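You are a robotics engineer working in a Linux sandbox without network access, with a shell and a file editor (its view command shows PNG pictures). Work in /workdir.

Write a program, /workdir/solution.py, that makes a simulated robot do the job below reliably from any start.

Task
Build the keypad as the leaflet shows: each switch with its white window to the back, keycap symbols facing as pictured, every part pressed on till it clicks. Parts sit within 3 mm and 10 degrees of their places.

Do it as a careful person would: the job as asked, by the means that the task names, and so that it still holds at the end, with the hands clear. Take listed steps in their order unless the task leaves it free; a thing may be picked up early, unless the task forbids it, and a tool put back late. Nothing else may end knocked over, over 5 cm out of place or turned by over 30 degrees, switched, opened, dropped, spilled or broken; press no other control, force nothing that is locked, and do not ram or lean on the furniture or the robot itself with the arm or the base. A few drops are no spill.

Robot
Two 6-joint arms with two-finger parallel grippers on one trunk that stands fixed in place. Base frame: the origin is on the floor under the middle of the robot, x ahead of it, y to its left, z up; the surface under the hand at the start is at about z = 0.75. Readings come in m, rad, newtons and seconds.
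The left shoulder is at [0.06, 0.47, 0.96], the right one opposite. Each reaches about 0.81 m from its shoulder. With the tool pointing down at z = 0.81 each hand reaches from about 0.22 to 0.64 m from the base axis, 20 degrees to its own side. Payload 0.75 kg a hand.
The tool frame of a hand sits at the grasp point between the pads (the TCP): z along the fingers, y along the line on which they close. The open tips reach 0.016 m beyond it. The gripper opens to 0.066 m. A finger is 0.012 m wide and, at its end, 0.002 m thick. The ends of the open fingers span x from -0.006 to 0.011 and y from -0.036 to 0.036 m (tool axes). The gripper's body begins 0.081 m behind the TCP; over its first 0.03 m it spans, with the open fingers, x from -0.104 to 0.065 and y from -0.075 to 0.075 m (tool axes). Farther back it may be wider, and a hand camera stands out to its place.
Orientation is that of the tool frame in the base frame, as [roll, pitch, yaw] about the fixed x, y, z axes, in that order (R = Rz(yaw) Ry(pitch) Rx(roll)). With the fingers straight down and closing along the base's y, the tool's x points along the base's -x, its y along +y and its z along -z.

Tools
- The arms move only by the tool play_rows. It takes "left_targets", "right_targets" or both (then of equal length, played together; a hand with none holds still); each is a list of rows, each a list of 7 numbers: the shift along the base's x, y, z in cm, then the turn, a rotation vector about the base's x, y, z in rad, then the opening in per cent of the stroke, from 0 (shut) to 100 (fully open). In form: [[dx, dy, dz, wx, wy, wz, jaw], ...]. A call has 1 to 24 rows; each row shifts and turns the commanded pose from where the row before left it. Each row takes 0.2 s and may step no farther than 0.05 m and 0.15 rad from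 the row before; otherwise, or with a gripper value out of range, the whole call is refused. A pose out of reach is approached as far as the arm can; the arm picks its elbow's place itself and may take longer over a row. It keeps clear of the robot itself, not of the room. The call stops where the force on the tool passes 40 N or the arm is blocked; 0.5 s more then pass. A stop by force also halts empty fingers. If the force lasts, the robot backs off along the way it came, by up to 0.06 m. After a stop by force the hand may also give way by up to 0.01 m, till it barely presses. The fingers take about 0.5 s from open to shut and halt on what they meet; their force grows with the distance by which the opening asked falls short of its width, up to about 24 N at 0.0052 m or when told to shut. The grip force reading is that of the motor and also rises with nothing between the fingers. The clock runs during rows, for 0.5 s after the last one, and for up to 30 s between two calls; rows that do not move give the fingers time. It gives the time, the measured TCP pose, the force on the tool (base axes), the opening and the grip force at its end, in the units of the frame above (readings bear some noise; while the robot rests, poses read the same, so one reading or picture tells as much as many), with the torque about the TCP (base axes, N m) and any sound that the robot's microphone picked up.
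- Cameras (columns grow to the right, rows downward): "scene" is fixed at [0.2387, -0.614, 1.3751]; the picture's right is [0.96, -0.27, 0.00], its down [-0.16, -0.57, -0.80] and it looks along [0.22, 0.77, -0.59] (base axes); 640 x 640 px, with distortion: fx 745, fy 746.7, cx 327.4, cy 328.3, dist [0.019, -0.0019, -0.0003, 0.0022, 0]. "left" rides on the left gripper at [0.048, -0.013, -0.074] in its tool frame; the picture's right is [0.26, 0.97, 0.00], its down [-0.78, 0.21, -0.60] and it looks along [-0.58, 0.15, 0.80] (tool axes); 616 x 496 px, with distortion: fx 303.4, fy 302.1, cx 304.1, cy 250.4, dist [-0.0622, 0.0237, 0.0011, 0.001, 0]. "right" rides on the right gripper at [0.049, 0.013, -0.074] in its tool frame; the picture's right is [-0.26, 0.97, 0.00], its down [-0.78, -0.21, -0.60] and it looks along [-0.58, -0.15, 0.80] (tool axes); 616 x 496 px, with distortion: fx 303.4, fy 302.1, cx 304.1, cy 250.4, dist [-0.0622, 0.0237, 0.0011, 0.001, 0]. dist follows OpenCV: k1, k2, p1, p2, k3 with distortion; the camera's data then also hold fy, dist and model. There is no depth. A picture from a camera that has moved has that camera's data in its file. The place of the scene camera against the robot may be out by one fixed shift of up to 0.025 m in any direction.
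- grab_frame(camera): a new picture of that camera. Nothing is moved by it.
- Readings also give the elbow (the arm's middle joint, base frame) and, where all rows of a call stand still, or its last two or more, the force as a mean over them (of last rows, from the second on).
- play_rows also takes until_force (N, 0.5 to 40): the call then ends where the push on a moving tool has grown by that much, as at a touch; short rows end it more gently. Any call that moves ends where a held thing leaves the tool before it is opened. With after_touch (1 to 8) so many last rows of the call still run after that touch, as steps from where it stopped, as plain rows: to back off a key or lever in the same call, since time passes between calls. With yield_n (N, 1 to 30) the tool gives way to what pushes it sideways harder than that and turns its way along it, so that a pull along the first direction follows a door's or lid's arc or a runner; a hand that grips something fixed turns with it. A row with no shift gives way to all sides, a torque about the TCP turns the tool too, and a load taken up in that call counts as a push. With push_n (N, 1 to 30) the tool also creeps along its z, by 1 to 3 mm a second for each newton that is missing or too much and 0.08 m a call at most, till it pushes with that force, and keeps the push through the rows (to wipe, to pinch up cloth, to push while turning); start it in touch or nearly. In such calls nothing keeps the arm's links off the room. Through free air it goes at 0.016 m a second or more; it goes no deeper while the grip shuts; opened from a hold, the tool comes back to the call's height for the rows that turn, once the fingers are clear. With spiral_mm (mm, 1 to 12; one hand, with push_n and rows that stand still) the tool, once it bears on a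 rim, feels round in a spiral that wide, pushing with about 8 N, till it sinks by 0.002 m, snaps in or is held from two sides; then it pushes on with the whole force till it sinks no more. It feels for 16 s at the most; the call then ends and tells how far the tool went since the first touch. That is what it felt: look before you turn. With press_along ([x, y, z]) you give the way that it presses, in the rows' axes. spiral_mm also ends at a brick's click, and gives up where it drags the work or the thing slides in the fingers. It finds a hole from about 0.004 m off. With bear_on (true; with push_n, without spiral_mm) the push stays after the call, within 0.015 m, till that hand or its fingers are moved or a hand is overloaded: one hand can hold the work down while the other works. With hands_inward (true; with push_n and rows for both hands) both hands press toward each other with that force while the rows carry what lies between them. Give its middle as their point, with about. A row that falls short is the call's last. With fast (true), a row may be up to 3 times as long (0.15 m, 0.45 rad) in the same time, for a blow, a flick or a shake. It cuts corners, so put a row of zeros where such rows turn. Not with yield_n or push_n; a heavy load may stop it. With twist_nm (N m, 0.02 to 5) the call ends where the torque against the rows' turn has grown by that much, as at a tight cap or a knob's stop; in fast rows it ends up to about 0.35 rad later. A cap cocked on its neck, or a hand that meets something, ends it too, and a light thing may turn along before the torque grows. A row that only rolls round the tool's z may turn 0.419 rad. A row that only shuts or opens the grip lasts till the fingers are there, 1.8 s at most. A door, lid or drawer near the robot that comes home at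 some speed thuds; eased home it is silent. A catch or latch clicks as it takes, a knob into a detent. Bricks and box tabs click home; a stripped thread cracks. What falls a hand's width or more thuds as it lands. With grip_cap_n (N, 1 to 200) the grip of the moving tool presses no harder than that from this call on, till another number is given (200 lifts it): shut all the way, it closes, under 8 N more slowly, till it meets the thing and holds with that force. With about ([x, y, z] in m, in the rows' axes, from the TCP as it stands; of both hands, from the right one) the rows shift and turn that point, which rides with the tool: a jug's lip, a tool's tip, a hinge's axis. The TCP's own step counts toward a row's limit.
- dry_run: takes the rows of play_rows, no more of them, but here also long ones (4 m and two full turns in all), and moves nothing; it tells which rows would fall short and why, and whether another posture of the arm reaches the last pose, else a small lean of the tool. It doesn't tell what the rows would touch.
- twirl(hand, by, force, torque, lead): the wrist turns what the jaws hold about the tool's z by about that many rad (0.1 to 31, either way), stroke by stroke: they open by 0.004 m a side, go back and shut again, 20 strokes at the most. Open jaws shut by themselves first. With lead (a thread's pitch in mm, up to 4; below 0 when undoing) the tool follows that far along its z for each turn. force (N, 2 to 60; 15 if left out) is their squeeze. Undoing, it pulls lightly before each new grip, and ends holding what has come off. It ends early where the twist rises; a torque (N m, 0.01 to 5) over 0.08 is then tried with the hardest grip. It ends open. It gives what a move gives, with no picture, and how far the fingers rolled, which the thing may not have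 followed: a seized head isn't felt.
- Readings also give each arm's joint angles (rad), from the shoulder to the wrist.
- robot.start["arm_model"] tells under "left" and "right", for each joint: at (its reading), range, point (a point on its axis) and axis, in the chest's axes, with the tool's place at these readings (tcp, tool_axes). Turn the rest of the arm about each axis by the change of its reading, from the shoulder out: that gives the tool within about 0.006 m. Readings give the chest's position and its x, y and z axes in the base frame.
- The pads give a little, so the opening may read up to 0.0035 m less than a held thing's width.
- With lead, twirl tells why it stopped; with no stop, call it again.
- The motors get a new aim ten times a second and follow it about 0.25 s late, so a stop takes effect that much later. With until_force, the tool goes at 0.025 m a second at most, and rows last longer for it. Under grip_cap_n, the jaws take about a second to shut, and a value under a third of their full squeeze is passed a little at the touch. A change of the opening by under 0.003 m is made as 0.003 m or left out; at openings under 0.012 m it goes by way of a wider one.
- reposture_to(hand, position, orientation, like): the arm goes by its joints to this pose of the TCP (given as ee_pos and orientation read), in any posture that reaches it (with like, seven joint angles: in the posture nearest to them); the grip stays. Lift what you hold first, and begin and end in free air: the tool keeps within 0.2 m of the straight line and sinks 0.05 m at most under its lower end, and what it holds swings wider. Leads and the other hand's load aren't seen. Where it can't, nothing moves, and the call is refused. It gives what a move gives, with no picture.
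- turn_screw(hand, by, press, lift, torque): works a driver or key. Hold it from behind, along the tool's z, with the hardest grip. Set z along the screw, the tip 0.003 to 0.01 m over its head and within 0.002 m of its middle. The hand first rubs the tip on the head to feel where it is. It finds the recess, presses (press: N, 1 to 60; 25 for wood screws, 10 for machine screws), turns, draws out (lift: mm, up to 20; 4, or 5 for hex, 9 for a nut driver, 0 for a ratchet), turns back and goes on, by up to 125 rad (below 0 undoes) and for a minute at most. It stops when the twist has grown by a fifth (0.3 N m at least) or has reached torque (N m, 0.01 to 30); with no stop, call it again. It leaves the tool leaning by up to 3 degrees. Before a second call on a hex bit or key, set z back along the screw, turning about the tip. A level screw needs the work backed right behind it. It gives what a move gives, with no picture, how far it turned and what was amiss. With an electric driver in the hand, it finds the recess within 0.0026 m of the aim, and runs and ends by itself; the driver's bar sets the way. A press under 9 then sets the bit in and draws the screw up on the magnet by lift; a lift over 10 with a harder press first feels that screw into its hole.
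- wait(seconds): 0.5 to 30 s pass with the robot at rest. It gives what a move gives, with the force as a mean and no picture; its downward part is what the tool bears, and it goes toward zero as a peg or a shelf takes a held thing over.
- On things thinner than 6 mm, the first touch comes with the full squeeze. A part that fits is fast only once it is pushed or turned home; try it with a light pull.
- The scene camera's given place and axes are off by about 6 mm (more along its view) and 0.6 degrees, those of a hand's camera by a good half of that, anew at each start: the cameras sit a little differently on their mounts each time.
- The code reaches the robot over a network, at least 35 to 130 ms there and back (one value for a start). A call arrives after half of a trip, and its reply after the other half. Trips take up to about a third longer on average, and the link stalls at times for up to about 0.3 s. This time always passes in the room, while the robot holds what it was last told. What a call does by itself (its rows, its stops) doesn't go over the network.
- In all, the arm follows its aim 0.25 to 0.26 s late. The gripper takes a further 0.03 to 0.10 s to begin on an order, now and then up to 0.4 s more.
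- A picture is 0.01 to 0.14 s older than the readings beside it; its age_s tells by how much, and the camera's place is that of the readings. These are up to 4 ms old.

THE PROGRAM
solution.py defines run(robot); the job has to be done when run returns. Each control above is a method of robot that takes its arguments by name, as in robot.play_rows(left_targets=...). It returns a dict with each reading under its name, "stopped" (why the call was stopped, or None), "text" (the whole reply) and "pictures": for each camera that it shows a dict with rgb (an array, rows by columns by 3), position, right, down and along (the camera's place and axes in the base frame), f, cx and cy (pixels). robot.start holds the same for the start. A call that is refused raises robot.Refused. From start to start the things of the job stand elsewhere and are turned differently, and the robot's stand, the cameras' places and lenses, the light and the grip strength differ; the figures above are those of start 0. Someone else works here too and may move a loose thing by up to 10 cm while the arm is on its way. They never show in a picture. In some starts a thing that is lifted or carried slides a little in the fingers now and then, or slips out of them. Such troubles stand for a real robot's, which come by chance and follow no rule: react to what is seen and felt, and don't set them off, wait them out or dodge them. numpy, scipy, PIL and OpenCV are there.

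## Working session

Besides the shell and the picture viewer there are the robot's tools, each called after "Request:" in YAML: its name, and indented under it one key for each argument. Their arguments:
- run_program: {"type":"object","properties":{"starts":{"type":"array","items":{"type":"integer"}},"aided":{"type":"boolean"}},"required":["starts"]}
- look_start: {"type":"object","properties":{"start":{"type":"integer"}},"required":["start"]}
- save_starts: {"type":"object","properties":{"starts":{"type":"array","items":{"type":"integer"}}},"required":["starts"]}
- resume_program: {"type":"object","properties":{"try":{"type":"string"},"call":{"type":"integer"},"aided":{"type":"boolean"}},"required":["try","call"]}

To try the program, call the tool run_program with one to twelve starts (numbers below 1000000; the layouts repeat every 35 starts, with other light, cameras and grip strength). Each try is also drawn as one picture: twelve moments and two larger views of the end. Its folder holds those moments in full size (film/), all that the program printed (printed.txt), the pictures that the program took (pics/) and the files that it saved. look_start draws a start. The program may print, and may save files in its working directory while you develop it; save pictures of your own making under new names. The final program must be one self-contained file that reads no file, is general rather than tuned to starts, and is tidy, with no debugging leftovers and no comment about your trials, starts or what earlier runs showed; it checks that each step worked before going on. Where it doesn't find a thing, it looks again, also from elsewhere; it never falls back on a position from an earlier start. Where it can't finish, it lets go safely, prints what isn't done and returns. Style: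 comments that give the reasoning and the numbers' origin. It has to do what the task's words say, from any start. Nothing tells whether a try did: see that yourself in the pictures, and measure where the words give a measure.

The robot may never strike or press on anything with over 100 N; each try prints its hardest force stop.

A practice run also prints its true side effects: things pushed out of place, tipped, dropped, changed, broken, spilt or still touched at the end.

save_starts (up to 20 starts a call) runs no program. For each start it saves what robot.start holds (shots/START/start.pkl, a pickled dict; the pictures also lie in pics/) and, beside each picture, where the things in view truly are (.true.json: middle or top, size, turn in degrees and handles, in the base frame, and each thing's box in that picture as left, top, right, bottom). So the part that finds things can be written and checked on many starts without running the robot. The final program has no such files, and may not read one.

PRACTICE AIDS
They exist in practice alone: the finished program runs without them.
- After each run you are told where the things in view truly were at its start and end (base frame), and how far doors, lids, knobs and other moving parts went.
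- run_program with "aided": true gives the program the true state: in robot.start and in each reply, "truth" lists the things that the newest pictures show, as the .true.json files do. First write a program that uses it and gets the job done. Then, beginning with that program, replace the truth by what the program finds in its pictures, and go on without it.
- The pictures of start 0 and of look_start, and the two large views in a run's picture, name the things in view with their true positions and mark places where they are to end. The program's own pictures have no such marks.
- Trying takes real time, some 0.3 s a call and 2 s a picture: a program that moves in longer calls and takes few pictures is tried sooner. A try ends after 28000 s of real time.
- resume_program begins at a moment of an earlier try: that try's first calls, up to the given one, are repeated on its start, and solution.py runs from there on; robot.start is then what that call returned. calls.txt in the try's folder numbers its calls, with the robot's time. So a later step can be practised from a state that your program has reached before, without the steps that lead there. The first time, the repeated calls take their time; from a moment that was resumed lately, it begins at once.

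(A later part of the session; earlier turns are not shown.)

View /tmp/s.png

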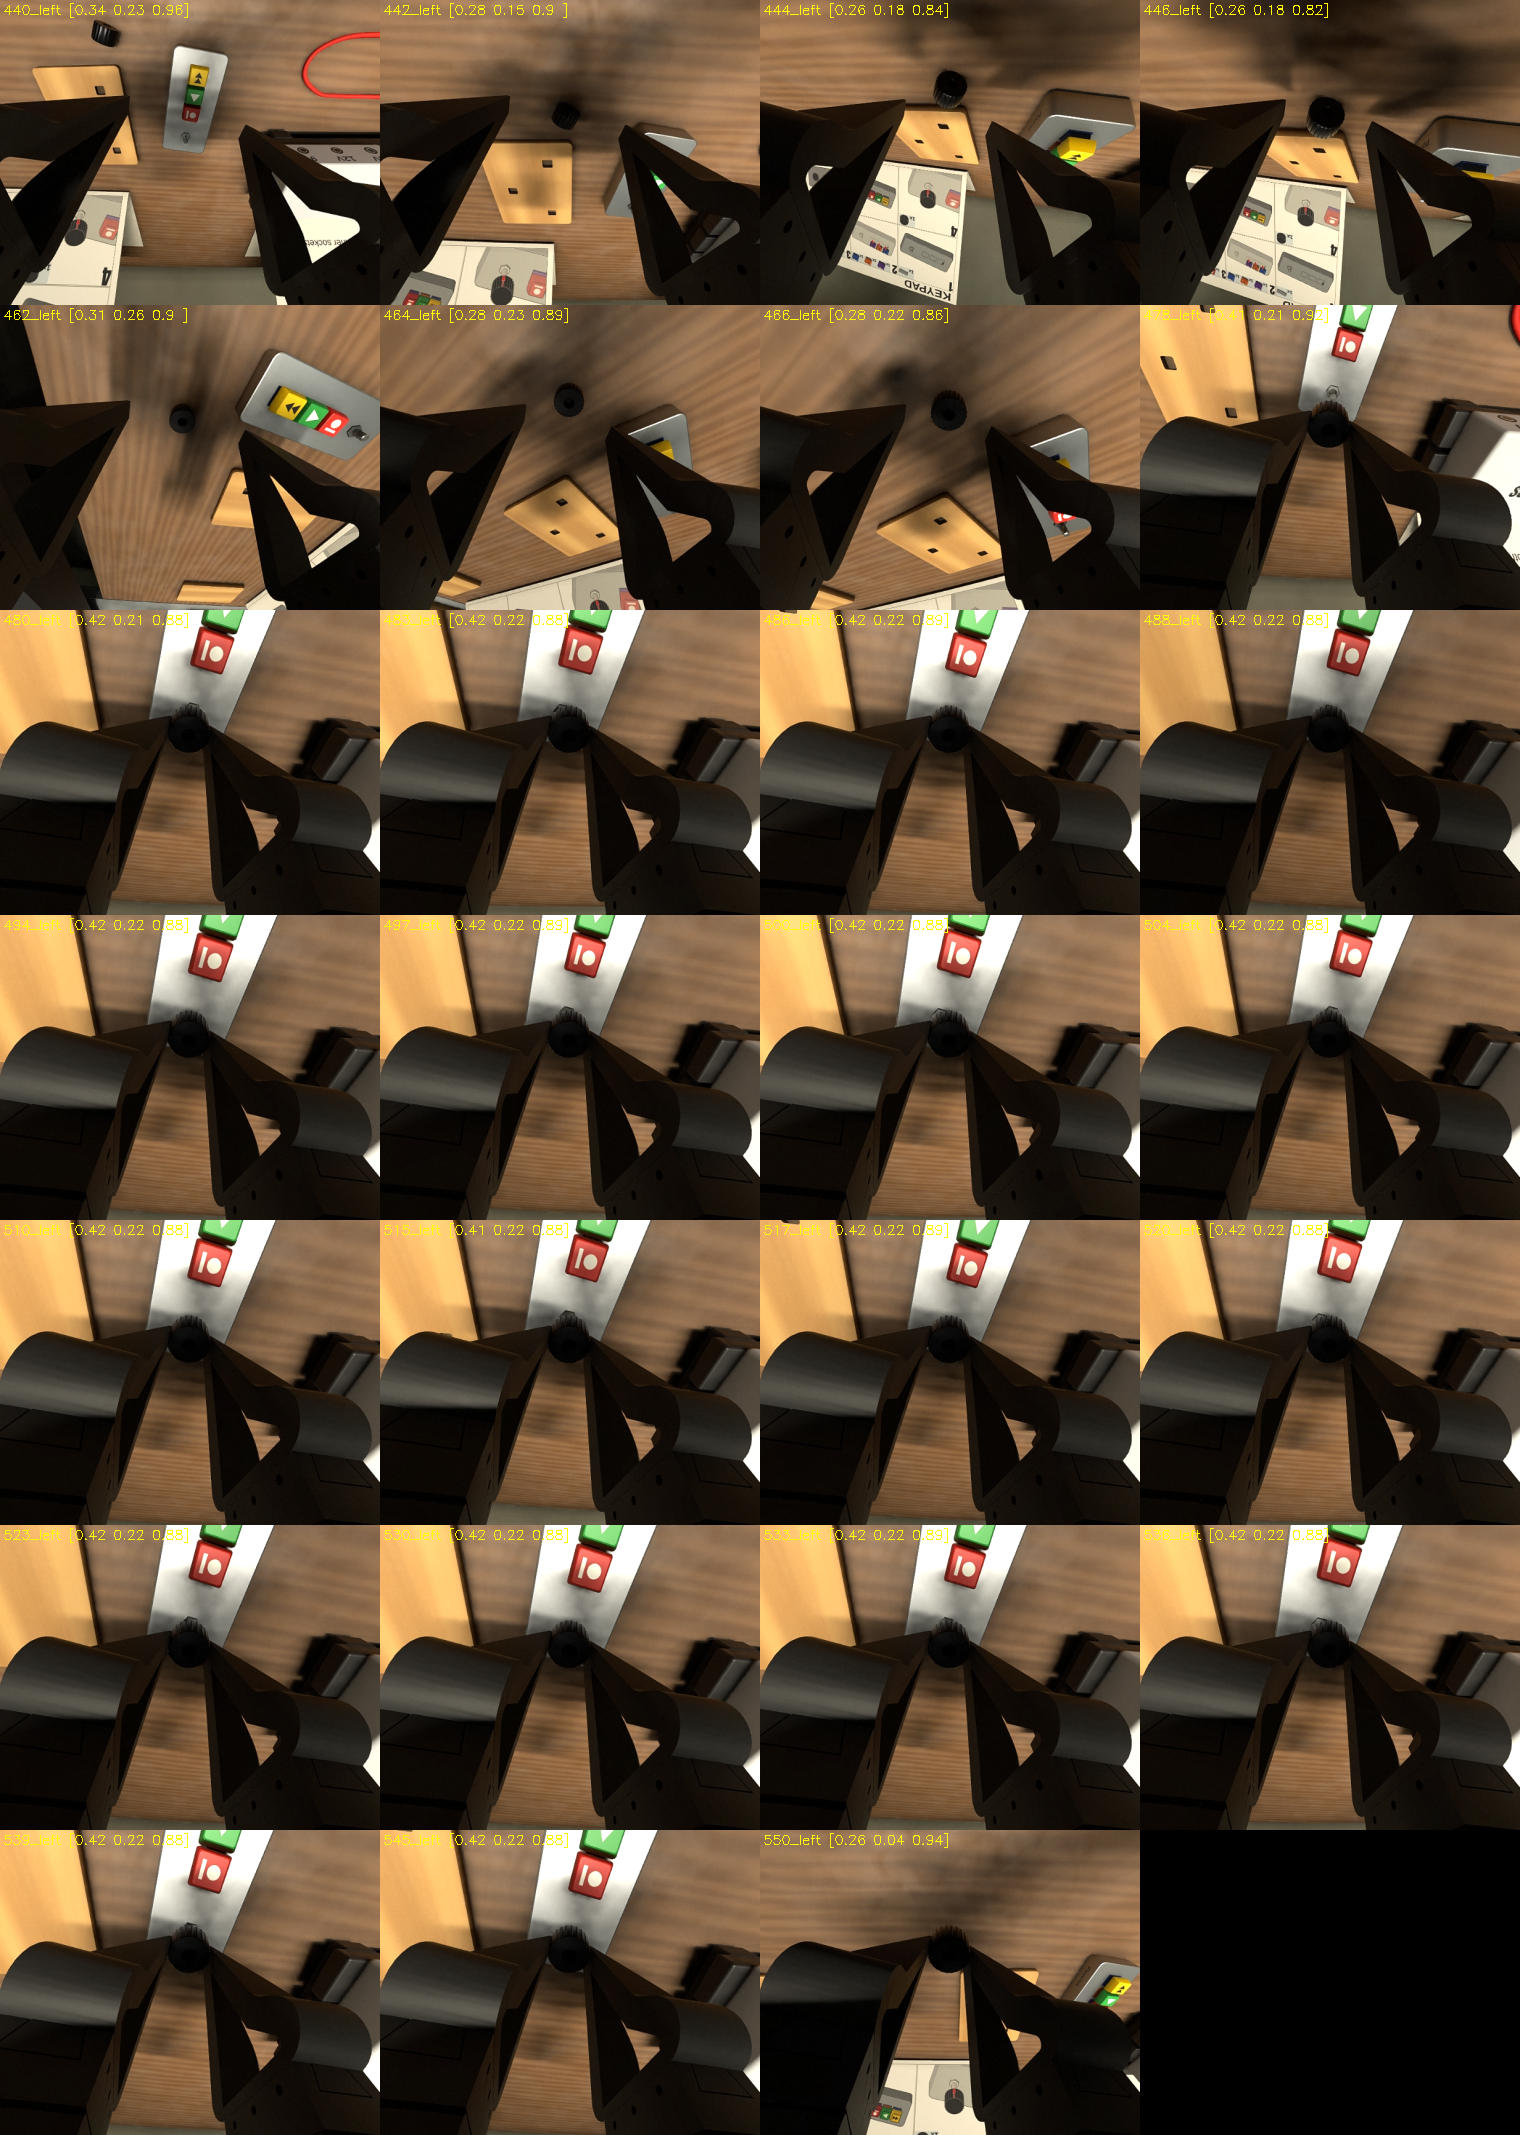

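```bash
cd /workdir && python - <<'E'
import cv2, numpy as np
ims=[]
for n,(cx,cy) in [(442,(301,187)),(444,(308,145)),(446,(300,190)),(462,(295,185)),(464,(306,152)),(466,(306,172)),(478,(306,195)),(550,(306,195))]:
    im=cv2.imread(f'runs/049_start174/pics/{n}_left.png')
    c=im[cy-50:cy+50,cx-50:cx+50].astype(float)/255
    c=(c**0.5*255).astype(np.uint8)
    ims.append(cv2.resize(c,(400,400),interpolation=cv2.INTER_CUBIC))
cv2.imwrite('/tmp/s.png',np.vstack([np.hstack(ims[:4]),np.hstack(ims[4:])]))
E
wc -l src/*; cat src/f_parts.py
```

```text
      0 src/__pycache__
     91 src/a_geometry.py
    161 src/b_arm.py
    120 src/c_shapes.py
    241 src/d_vision.py
     54 src/e_hand.py
    293 src/f_parts.py
    144 src/g_robot.py
    223 src/h_table.py
      8 src/header.txt
    243 src/i_plan.py
    564 src/j_job.py
   2142 total
from e_hand import *  #DEV
# ------------------------------------------------------------------- parts

# The bare table top, once each camera's colour cast is taken out (see tints).
WOOD_HUE = 52
WOOD_RGB = np.array([101.3, 78.3, 60.4])


class Part:
    """A thing to be handled. width is what the jaws read on it; the seat is its
    place in the case's frame, and rim the height at which it first meets the case."""

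    def __init__(self, name, kind, shape, width, seat=(0, 0, 0), rim=0.0, hue=None, pale=None):
        self.name, self.kind, self.shape = name, kind, shape
        self.width, self.seat, self.rim = width * MM, Pose(np.array(seat) * MM), rim * MM
        self.hue, self.pale = hue, pale
        self.top = shape.points[:, 2].max()
        self.sink = {"switch": 0.6, "cap": 0.9, "knob": 1.5, "case": 0}[kind] * MM
        # A fit is not believed under the first score, and is clear over the second.
        self.doubtful, self.clear = (0.4, 0.55) if kind == "case" else (0.9, 1.35)
        self.pose = None
        self.leads = []
        self.missed = []
        self.placed = False
        self.presses = self.alarms = 0
        self.fitted = []

    def group(self):
        """Its shape with those of the parts fitted to it, in its own frame."""
        return [(self.shape, Pose())] + [(part.shape, part.seat) for part in self.fitted]

    def floor(self, pose):
        return pose(self.shape.points)[:, 2].min()

    def across(self, line):
        return np.ptp(self.pose(self.shape.points) @ line)


def part_list():
    """The parts in the leaflet's order. hue (degrees) and pale (the weakest tint
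    that is still this colour) are in the terms of tints; glare weakens them."""
    switch = switch_shape()
    back = cap_shape([arrow(-4.8, 0, 3.5), arrow(0.2, 4.95, 3.5)], DARK)
    play = cap_shape([arrow(4.7, -3.5, 4.7)], WHITE)
    record = cap_shape([disc(6.7, 4.6, y=1.65, sides=16), ring(8.6, 2, 4.6, y=-3.9)], WHITE)
    return [Part("blue switch", "switch", switch, 14.4, (KEY_X[0], 0, 0.8), 5.6, 253, 0.07),
            Part("orange switch", "switch", switch, 14.4, (KEY_X[1], 0, 0.8), 5.6, 47, 0.17),
            Part("purple switch", "switch", switch, 14.4, (KEY_X[2], 0, 0.8), 5.6, 305, 0.09),
            Part("yellow cap", "cap", back, 17, (KEY_X[0], 0, 12), 14.7, 76, 0.17),
            Part("green cap", "cap", play, 17, (KEY_X[1], 0, 12), 14.7, 152, 0.12),
            Part("red cap", "cap", record, 17, (KEY_X[2], 0, 12), 14.7, 29, 0.17),
            Part("knob", "knob", knob_shape(), 21, (SHAFT_X, 0, 10), 20.7)]


def tints(image):
    """Hue (degrees), strength of tint and brightness of each pixel. The offsets
    calm the grain in dark places and take out the room's warm light."""
    r, g, b = np.moveaxis(np.maximum(image, 0), -1, 0)
    total = r + g + b + 24
    x, y = (r - g) / total - 0.01, (r + g - 2 * b) / total / np.sqrt(3) - 0.03
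    return np.degrees(np.arctan2(y, x)), np.hypot(x, y), total / 3 - 8


def ramp(value, middle, width):
    return np.clip(0.5 + (value - middle) / width, 0, 1)


def hue_gap(hue, other):
    return np.abs((hue - other + 180) % 360 - 180)


def wooden(image):
    """0 to 1 for each pixel: how much it has the colour of the table or the racks."""
    hue, tint, _ = tints(image)
    return ramp(tint, 0.06, 0.03) * ramp(-tint, -0.28, 0.04) * ramp(-hue_gap(hue, WOOD_HUE), -22, 8)


def colourless(hue, tint):
    warmth = tint * np.cos((hue - WOOD_HUE) * DEG)
    return ramp(-warmth, -0.04, 0.05) * ramp(-tint, -0.13, 0.04)


def colouring(part, image):
    """0 to 1 for each pixel: how much it has the part's colour."""
    hue, tint, _ = tints(image)
    if part.hue is None:
        return colourless(hue, tint)
    # Red, orange and yellow lie only some 23 degrees apart.
    limit = 12 if part.hue < 100 else 26
    # Wood and racks come in hues round 57, where it takes a stronger tint to stand out.
    pale = part.pale + 0.11 * np.exp(-(hue_gap(hue, 57) / 9) ** 2)
    match = ramp(tint, pale, 0.08) * ramp(-hue_gap(hue, part.hue), -limit, 0.6 * limit)
    if part.name == "yellow cap":
        # Overexposed, its red is cut off first, which leaves a pale and greenish yellow.
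        match = np.maximum(match, ramp(tint, 0.06, 0.04) * ramp(-hue_gap(hue, 96), -12, 6))
    return match


def central_blob(mask, scale):
    """The mask's pieces round its middle, without specks and streaks (scale: pixels a metre)."""
    solid = cv2.GaussianBlur(mask.astype(np.float32), (0, 0), 0.8 * MM * scale) > 0.6
    count, labels, stats, centres = cv2.connectedComponentsWithStats(solid.astype(np.uint8))
    if count == 1:
        return solid
    gaps = np.linalg.norm(centres - len(mask) / 2, axis=1) / scale
    main = 1 + np.argmax((stats[:, cv2.CC_STAT_AREA] * np.exp(-(gaps / 0.012) ** 2))[1:])
    own = np.linalg.norm(centres - centres[main], axis=1) / scale < 0.011
    own[0] = False
    return cv2.GaussianBlur(own[labels].astype(np.float32), (0, 0), 1.2 * MM * scale) > 0.04


class Patch:
    """The pixels round a part, each with its vote for and against every look."""

    def __init__(self, view, part, place, covers=None):
        self.view, self.part, self.place = view, part, place
        self.covers = view.covers if covers is None else covers
        self.scale = view.focal[0] / max((place - view.pose.p) @ view.pose.R[:, 2], 0.05)
        half = int(20 * MM * self.scale)
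        self.origin = view.project(place).astype(int) - half
        self.size = np.array([2 * half + 1] * 2)
        pixels = self.origin + np.stack(np.meshgrid(*[np.arange(2 * half + 1)] * 2), -1)
        image = view.sample(pixels)
        calm = cv2.GaussianBlur(image, (0, 0), 0.3 * MM * self.scale + 0.02 * view.grain)
        free = view.inside(pixels, 0).astype(np.uint8)
        for cover in self.covers:
            paint(free, cover - self.origin, 0)
        hue, tint, bright = tints(calm)
        # A held part lies in deep shade. Brightened, its colour comes back; but so does
        # the brown of the fingers, which is too near to orange and yellow.
        dim = covers is not None and part.hue is not None and not 40 < part.hue < 100
        self.body = colouring(part, calm * (3 if dim else 1)) * free
        shade = (bright + 0.1) / (np.percentile(bright, 75) + 0.1)
        if part.kind == "knob" and covers is None:
            if np.mean(self.body * (shade > 0.5)) > 0.3:
                # So much light grey is the case, against which only darkness tells.
                self.body = ramp(-shade, -0.42, 0.15) * ramp(-tint, -0.15, 0.06)
            else:
                # Its sides mirror the wood, but are darker than any shadow on it.
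                self.body = np.maximum(self.body, ramp(-shade, -0.3, 0.1))
            # Beyond the table's edge all is dark, so only what light ground encloses counts.
            ground = np.zeros_like(free)
            paint(ground, cv2.convexHull(cv2.findNonZero((shade > 0.5).astype(np.uint8)))[:, 0], 1)
            free &= ground
            self.body *= free
        self.free = free
        self.body *= central_blob(self.body, self.scale)
        self.area = max(self.body.sum(), 1e-6)
        self.centre = (self.body[..., None] * pixels).sum((0, 1)) / self.area
        sure = self.body > 0.5
        self.shows = sure.sum() > 30 * (MM * self.scale) ** 2
        lit = np.percentile(bright[sure], 75) + 1 if self.shows else 99
        white = ramp(bright / lit, 1.1, 0.4) * ramp(-tint, -0.16, 0.08)
        # Black plastic may glare, but stays without colour.
        dark = np.maximum(ramp(-bright / lit, -0.6, 0.3), colourless(hue, tint)) * (1 - self.body)
        self.votes = np.zeros((len(TRUST),) + free.shape, np.float32)
        self.votes[BODY] = self.votes[TINTED] = (2 * self.body - 1) * free
        self.votes[WHITE] = (white - 1 + (1 - self.body) * (0.5 + 0.5 * white)) * free
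        self.votes[DARK] = (0.9 * dark - 0.4 - 0.6 * self.body) * free
        self.votes[RIBBED] = np.maximum(self.votes[BODY],
                                        0.7 * (ramp(-shade, -0.5, 0.3) - 1) * free)

    def looks(self, pose):
        labels, looks, _ = draw(self.view, [(self.part.shape, pose)], self.origin, self.size)
        return looks[labels]

    def agreement(self, looks):
        """About 1 where the drawn looks account for all of the colour seen."""
        return float(np.take_along_axis(self.votes, looks[None], 0).sum() / max(self.area, 20))

    def centred(self, R):
        """The part with these axes, laid over the colour."""
        pose = Pose(self.view.beside(self.centre, self.place), R)
        looks = self.looks(pose)
        moments = cv2.moments(np.isin(looks, (BODY, TINTED, RIBBED)) * self.free)
        drawn = np.array([moments["m10"], moments["m01"]]) / max(moments["m00"], 1)
        shift = np.round(self.centre - self.origin - drawn).astype(int)
        pose.p = self.view.beside(self.view.project(pose.p) + shift, self.place)
        return self.agreement(np.roll(looks, shift[::-1], (0, 1))), pose

    def refine(self, start, spread, axes=np.eye(3), prior=None):
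        """A score, about 1.6 for a true fit, and the pose laid on the edges."""
        pose, edges = fit(self.view, [(self.part.shape, Pose())], start, spread, prior,
                          (max(3, 1.4 * MM * self.scale), 2.2, 1.5, 1, 0.8), self.covers, axes)
        return self.agreement(self.looks(pose)) + edges, pose

    def settle(self, start, looseness):
        return self.refine(start, [6 * MM] * 3 + [looseness, looseness, 20 * DEG])

    def search(self, attitudes, count, looseness):
        ranked = sorted((self.centred(R) for R in attitudes), key=lambda c: -c[0])
        starts = []
        for _, pose in ranked:
            if len(starts) < count and all(norm(pose.minus(s)[3:]) > 25 * DEG for s in starts):
                starts.append(pose)
        return best(self.settle(start, looseness) for start in starts)


def best(results):
    return max(results, key=lambda result: result[0], default=(0.0, None))


def leaning(part, tilts):
    """Axes, some 20 degrees apart, of a part that leans any way by one of these tilts."""
    for tilt in np.array(tilts) * DEG:
        count = max(1, int(round(16 * np.sin(tilt))))
        for way in np.arange(count) * 2 * np.pi / count:
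            lean = rot(tilt * np.array([np.cos(way), np.sin(way), 0]))
            for spin in np.arange(0, 1 if part.kind == "knob" else 360, 15) * DEG:
                yield lean @ rot_z(spin)


def tipped(part, tilts):
    """Axes of a part that has tipped over one of its edges by one of these tilts."""
    spins = [0] if part.kind == "knob" else [0, 90, 180, 270]
    for way, tilt, spin in itertools.product(range(0, 360, 15), tilts, spins):
        yield rot_z(way * DEG) @ rot_x(tilt * DEG) @ rot_z(spin * DEG)


def recognise(view, part, place):
    """The score and pose of the part, if its colour shows near place. Most parts
    stand upright, so another attitude has to fit clearly better."""
    patch = Patch(view, part, place)
    for _ in range(2):
        if not patch.shows:
            return 0.0, None
        patch = Patch(view, part, view.on_level(patch.centre, place[2]))
    # A switch may also rest on its pin or its stem and one edge.
    rests = {"switch": [29, 80, 100, 150], "cap": [103], "knob": [90]}[part.kind]
    results = [patch.search(leaning(part, [0]), 4, 1.5 * DEG),
               patch.search(leaning(part, [180]), 2, 1.5 * DEG),
               patch.search(tipped(part, rests), 5, 4 * DEG),
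               patch.search(leaning(part, [25, 45]), 4, 10 * DEG)]
    recognise.last = results  #DEV
    doubts = [0, 0.04, 0.08, 0.1 if results[3][1].tilt > 20 * DEG else 9]
    return results[np.argmax([score - doubt for (score, _), doubt in zip(results, doubts)])]


def follow(view, part):
    """The score and pose of a part near its last pose, with each side tried as its back."""
    last = part.pose
    patch = Patch(view, part, last.p)
    if not patch.shows:
        return 0.0, None
    patch = Patch(view, part, view.beside(patch.centre, last.p))
    axis, R, looseness = last.R[:, 2], last.R, 6 * DEG
    if abs(axis[2]) > np.cos(10 * DEG):
        R, looseness = rot(swing(axis, np.sign(axis[2]) * UP)) @ R, 1.5 * DEG
    spins = [0] if part.kind == "knob" else np.arange(4) * np.pi / 2
    return best([patch.search([R @ rot_z(spin) for spin in spins], 4, looseness),
                 patch.settle(Pose(last.p, R), looseness)])


def in_hand(view, part, last, sign):
    """The score and pose of a held part. The pads fix it across; along them it may
    have slid or pitched. Only the finger on the camera's side hides any of it."""
    patch = Patch(view, part, view.hand(last.p), [view.covers[1 if sign > 0 else 0]])
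    square = pointing(np.round(Pose(R=DOWN @ last.R).yaw / np.pi) * np.pi).T
    # On its thin flange a switch can also roll, till its housing meets a pad.
    across, roll = (0.6, 5) if part.kind == "switch" else (0.4, 1.5)
    # The knob's depth is known better from touch than from its dim outline.
    depth = 0.1 if part.kind == "knob" else 1.0
    spread = [2 * MM, across * MM, depth * MM, roll * DEG, 2.5 * DEG, 1.2 * DEG]

    def lying(x, z, pitch):
        return view.hand @ Pose([last.p[0] + x * MM, 0, last.p[2] + z * MM], rot_y(pitch) @ square)

    def merit(score, pose):
        """A part seldom pitches, while a shaded side easily looks as if it had."""
        return score - abs(rotvec(view.hand.R.T @ pose.R @ square.T)[1]) / (40 * DEG)

    near = patch.refine(lying(0, 0, 0.7 * rotvec(last.R @ square.T)[1]), spread, view.hand.R)
    if merit(*near) > 1.4:
        return near
    starts = [lying(x, z * depth, pitch * DEG) for x, z, pitch
              in itertools.product(range(-4, 5, 2), (-2, 0, 2), range(-24, 25, 12))]
    starts.sort(key=lambda pose: -merit(patch.agreement(patch.looks(pose)), pose))
    far = max((patch.refine(start, spread, view.hand.R) for start in starts[:4]),
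              key=lambda result: merit(*result))
    return far if far[0] > part.doubtful and merit(*far) > merit(*near) + 0.1 else near


def at_seat(view, part, case):
    """The score of the part, if it shows in or on its seat, and its pose against that seat."""
    seat = case @ part.seat
    patch = Patch(view, part, seat.p)
    if not patch.shows:
        return 0.0, Pose()
    spins = [0] if part.kind == "knob" else np.arange(4) * np.pi / 2
    spread = [1.5 * MM] * 2 + [3 * MM] + [5 * DEG] * 3
    score, pose = best(patch.refine(seat @ Pose(rise * MM * UP, rot_z(spin)), spread)
                       for spin in spins for rise in (0, 3))
    return score, seat.inv() @ posewc: src/__pycache__: Is a directory
```

```bash
cd /workdir && cat src/c_shapes.py; cat src/header.txt
```

```text
from a_geometry import *  #DEV
# ------------------------------------------------------------------ shapes

# What a surface looks like.
NOTHING, BODY, WHITE, DARK, METAL, MIRROR, TINTED, RIBBED, VAGUE = range(9)
# How far the edges of each can be trusted.
TRUST = np.array([1, 1, 1, 1, 1, 0.3, 0.3, 0.6, 0])


def ring(width, depth, z, radius=0.0, x=0.0, y=0.0, steps=2):
    """Corners, anticlockwise, of a level rectangle with rounded corners (mm)."""
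    corners = []
    for k, (sx, sy) in enumerate([(1, 1), (-1, 1), (-1, -1), (1, -1)]):
        for a in (k + np.linspace(0, 1, steps + 1 if radius else 1)) * np.pi / 2:
            corners.append([x + sx * (width / 2 - radius) + radius * np.cos(a),
                            y + sy * (depth / 2 - radius) + radius * np.sin(a), z])
    return np.array(corners)


def disc(diameter, z, x=0.0, y=0.0, sides=20):
    a = np.arange(sides) * 2 * np.pi / sides
    return np.c_[x + diameter / 2 * np.cos(a), y + diameter / 2 * np.sin(a), np.full(sides, z)]


class Shape:
    """Convex blocks stacked along z, with flat marks on them. Faces that share a
    label form one smooth surface and show no edge between them."""

    def __init__(self, scale=1.0):
        self.unit = scale * MM
        self.points = np.zeros((0, 3))
        self.faces, self.labels, self.spans = [], [], []
        self.normals, self.anchors = np.zeros((0, 3)), np.zeros((0, 3))
        self.looks = [NOTHING]

    def label(self, look):
        self.looks.append(look)
        return len(self.looks) - 1

    def face(self, corners, label, span):
        corners = np.asarray(corners) * self.unit
        normal = np.cross(corners, np.roll(corners, -1, 0)).sum(0)
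        self.faces.append(len(self.points) + np.arange(len(corners)))
        self.points = np.vstack([self.points, corners])
        self.normals = np.vstack([self.normals, normal / norm(normal)])
        self.anchors = np.vstack([self.anchors, corners[0]])
        self.labels.append(label)
        self.spans.append(span)

    def block(self, low, high, look, top=None, plain=False):
        span = (low[0][2] * MM, high[0][2] * MM)
        side = self.label(look)
        for i in range(len(low)):
            self.face([low[i - 1], low[i], high[i], high[i - 1]], side, span)
        self.face(low[::-1], side if plain else self.label(look), span)
        self.face(high, side if plain else self.label(look if top is None else top), span)
        return self

    def mark(self, corners, look):
        """A mark on the block added last."""
        self.face(corners, self.label(look), self.spans[-1])
        return self

    def facing(self, eye):
        """The faces seen from eye (own axes), farthest block first."""
        spans = np.array(self.spans)
        gap = np.maximum(spans[:, 0] - eye[2], eye[2] - spans[:, 1])
        front = np.einsum("ij,ij->i", self.normals, eye - self.anchors) > 0
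        return [i for i in np.argsort(-gap, kind="stable") if front[i]]


# Sizes (mm) were fitted to close pictures, scaled by the usual key pitch of 19.05.
# The case's origin is the middle of its top, with x toward the shaft and y to the
# back; a part's origin is its middle.
CASE_HEIGHT = 22 * MM
KEY_X = (-38.05, -19.0, 0.05)
SHAFT_X = 36.0


def case_shape():
    edge = ring(120, 54, -1, 6, steps=4)
    shape = Shape().block(ring(120, 54, -22, 6, steps=4), edge, MIRROR, plain=True)
    shape.block(edge, ring(118, 52, 0, 5, steps=4), METAL)
    for x in KEY_X:
        shape.mark(ring(14.7, 14.7, 0, x=x), DARK)
    shape.block(disc(12.5, 0, SHAFT_X, sides=6), disc(12.5, 1, SHAFT_X, sides=6), MIRROR)
    return shape.block(disc(6, 1, SHAFT_X, sides=12), disc(6, 13, SHAFT_X, sides=12), MIRROR)


def switch_shape():
    def stem(z):
        arm = np.array([[2, -0.6, z], [2, 0.6, z], [0.6, 0.6, z]])
        return np.vstack([arm @ rot_z(k * np.pi / 2).T for k in range(4)])

    shape = Shape(1.018).block(disc(4, -9, sides=8), disc(4, -5.6, sides=8), DARK, plain=True)
    shape.block(ring(13.5, 13.5, -5.6), ring(13.7, 13.7, -0.8), DARK, plain=True)
    shape.block(ring(15.6, 15.6, -0.8), ring(15.6, 15.6, 0), BODY)
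    shape.block(ring(13.8, 13.8, 0, 0.6, steps=1), ring(13.35, 13.35, 5.3, 0.6, steps=1), BODY)
    shape.mark(ring(7.95, 3.25, 5.3, y=4.75), WHITE)
    return shape.block(stem(5.3), stem(9), TINTED)


def cap_shape(marks, look):
    shoulder = ring(14.9, 14.9, 3.9, 0.9)
    shape = Shape(1.015).block(ring(18, 18, -4.6, 1), shoulder, BODY)
    shape.mark(ring(4.6, 4.6, -4.6)[::-1], DARK)
    shape.block(shoulder, ring(14.4, 14.4, 4.6, 0.9), BODY, plain=True)
    for corners in marks:
        shape.mark(corners, look)
    return shape


def arrow(tip, base, half):
    corners = [(tip, 0, 4.6), (base, half, 4.6), (base, -half, 4.6)]
    return corners if tip > base else corners[::-1]


def knob_shape():
    shape = Shape().block(disc(21.2, -7.7, sides=24), disc(21, 7.7, sides=24), RIBBED, top=BODY)
    return shape.mark(disc(6, -7.7, sides=10)[::-1], RIBBED)
"""Builds the three-key keypad: three switches, three keycaps, then the knob.

The arms are soft and their readings are some degrees off, while the parts fit
to a fraction of a millimetre. So everything is steered by the hand cameras:
drawn models of the case and the parts are fitted to the pictures, a held part is
measured against its seat in one and the same picture, and the last millimetre is
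found by touch. A part counts as done when it has clicked and is seen in its seat.
"""
```

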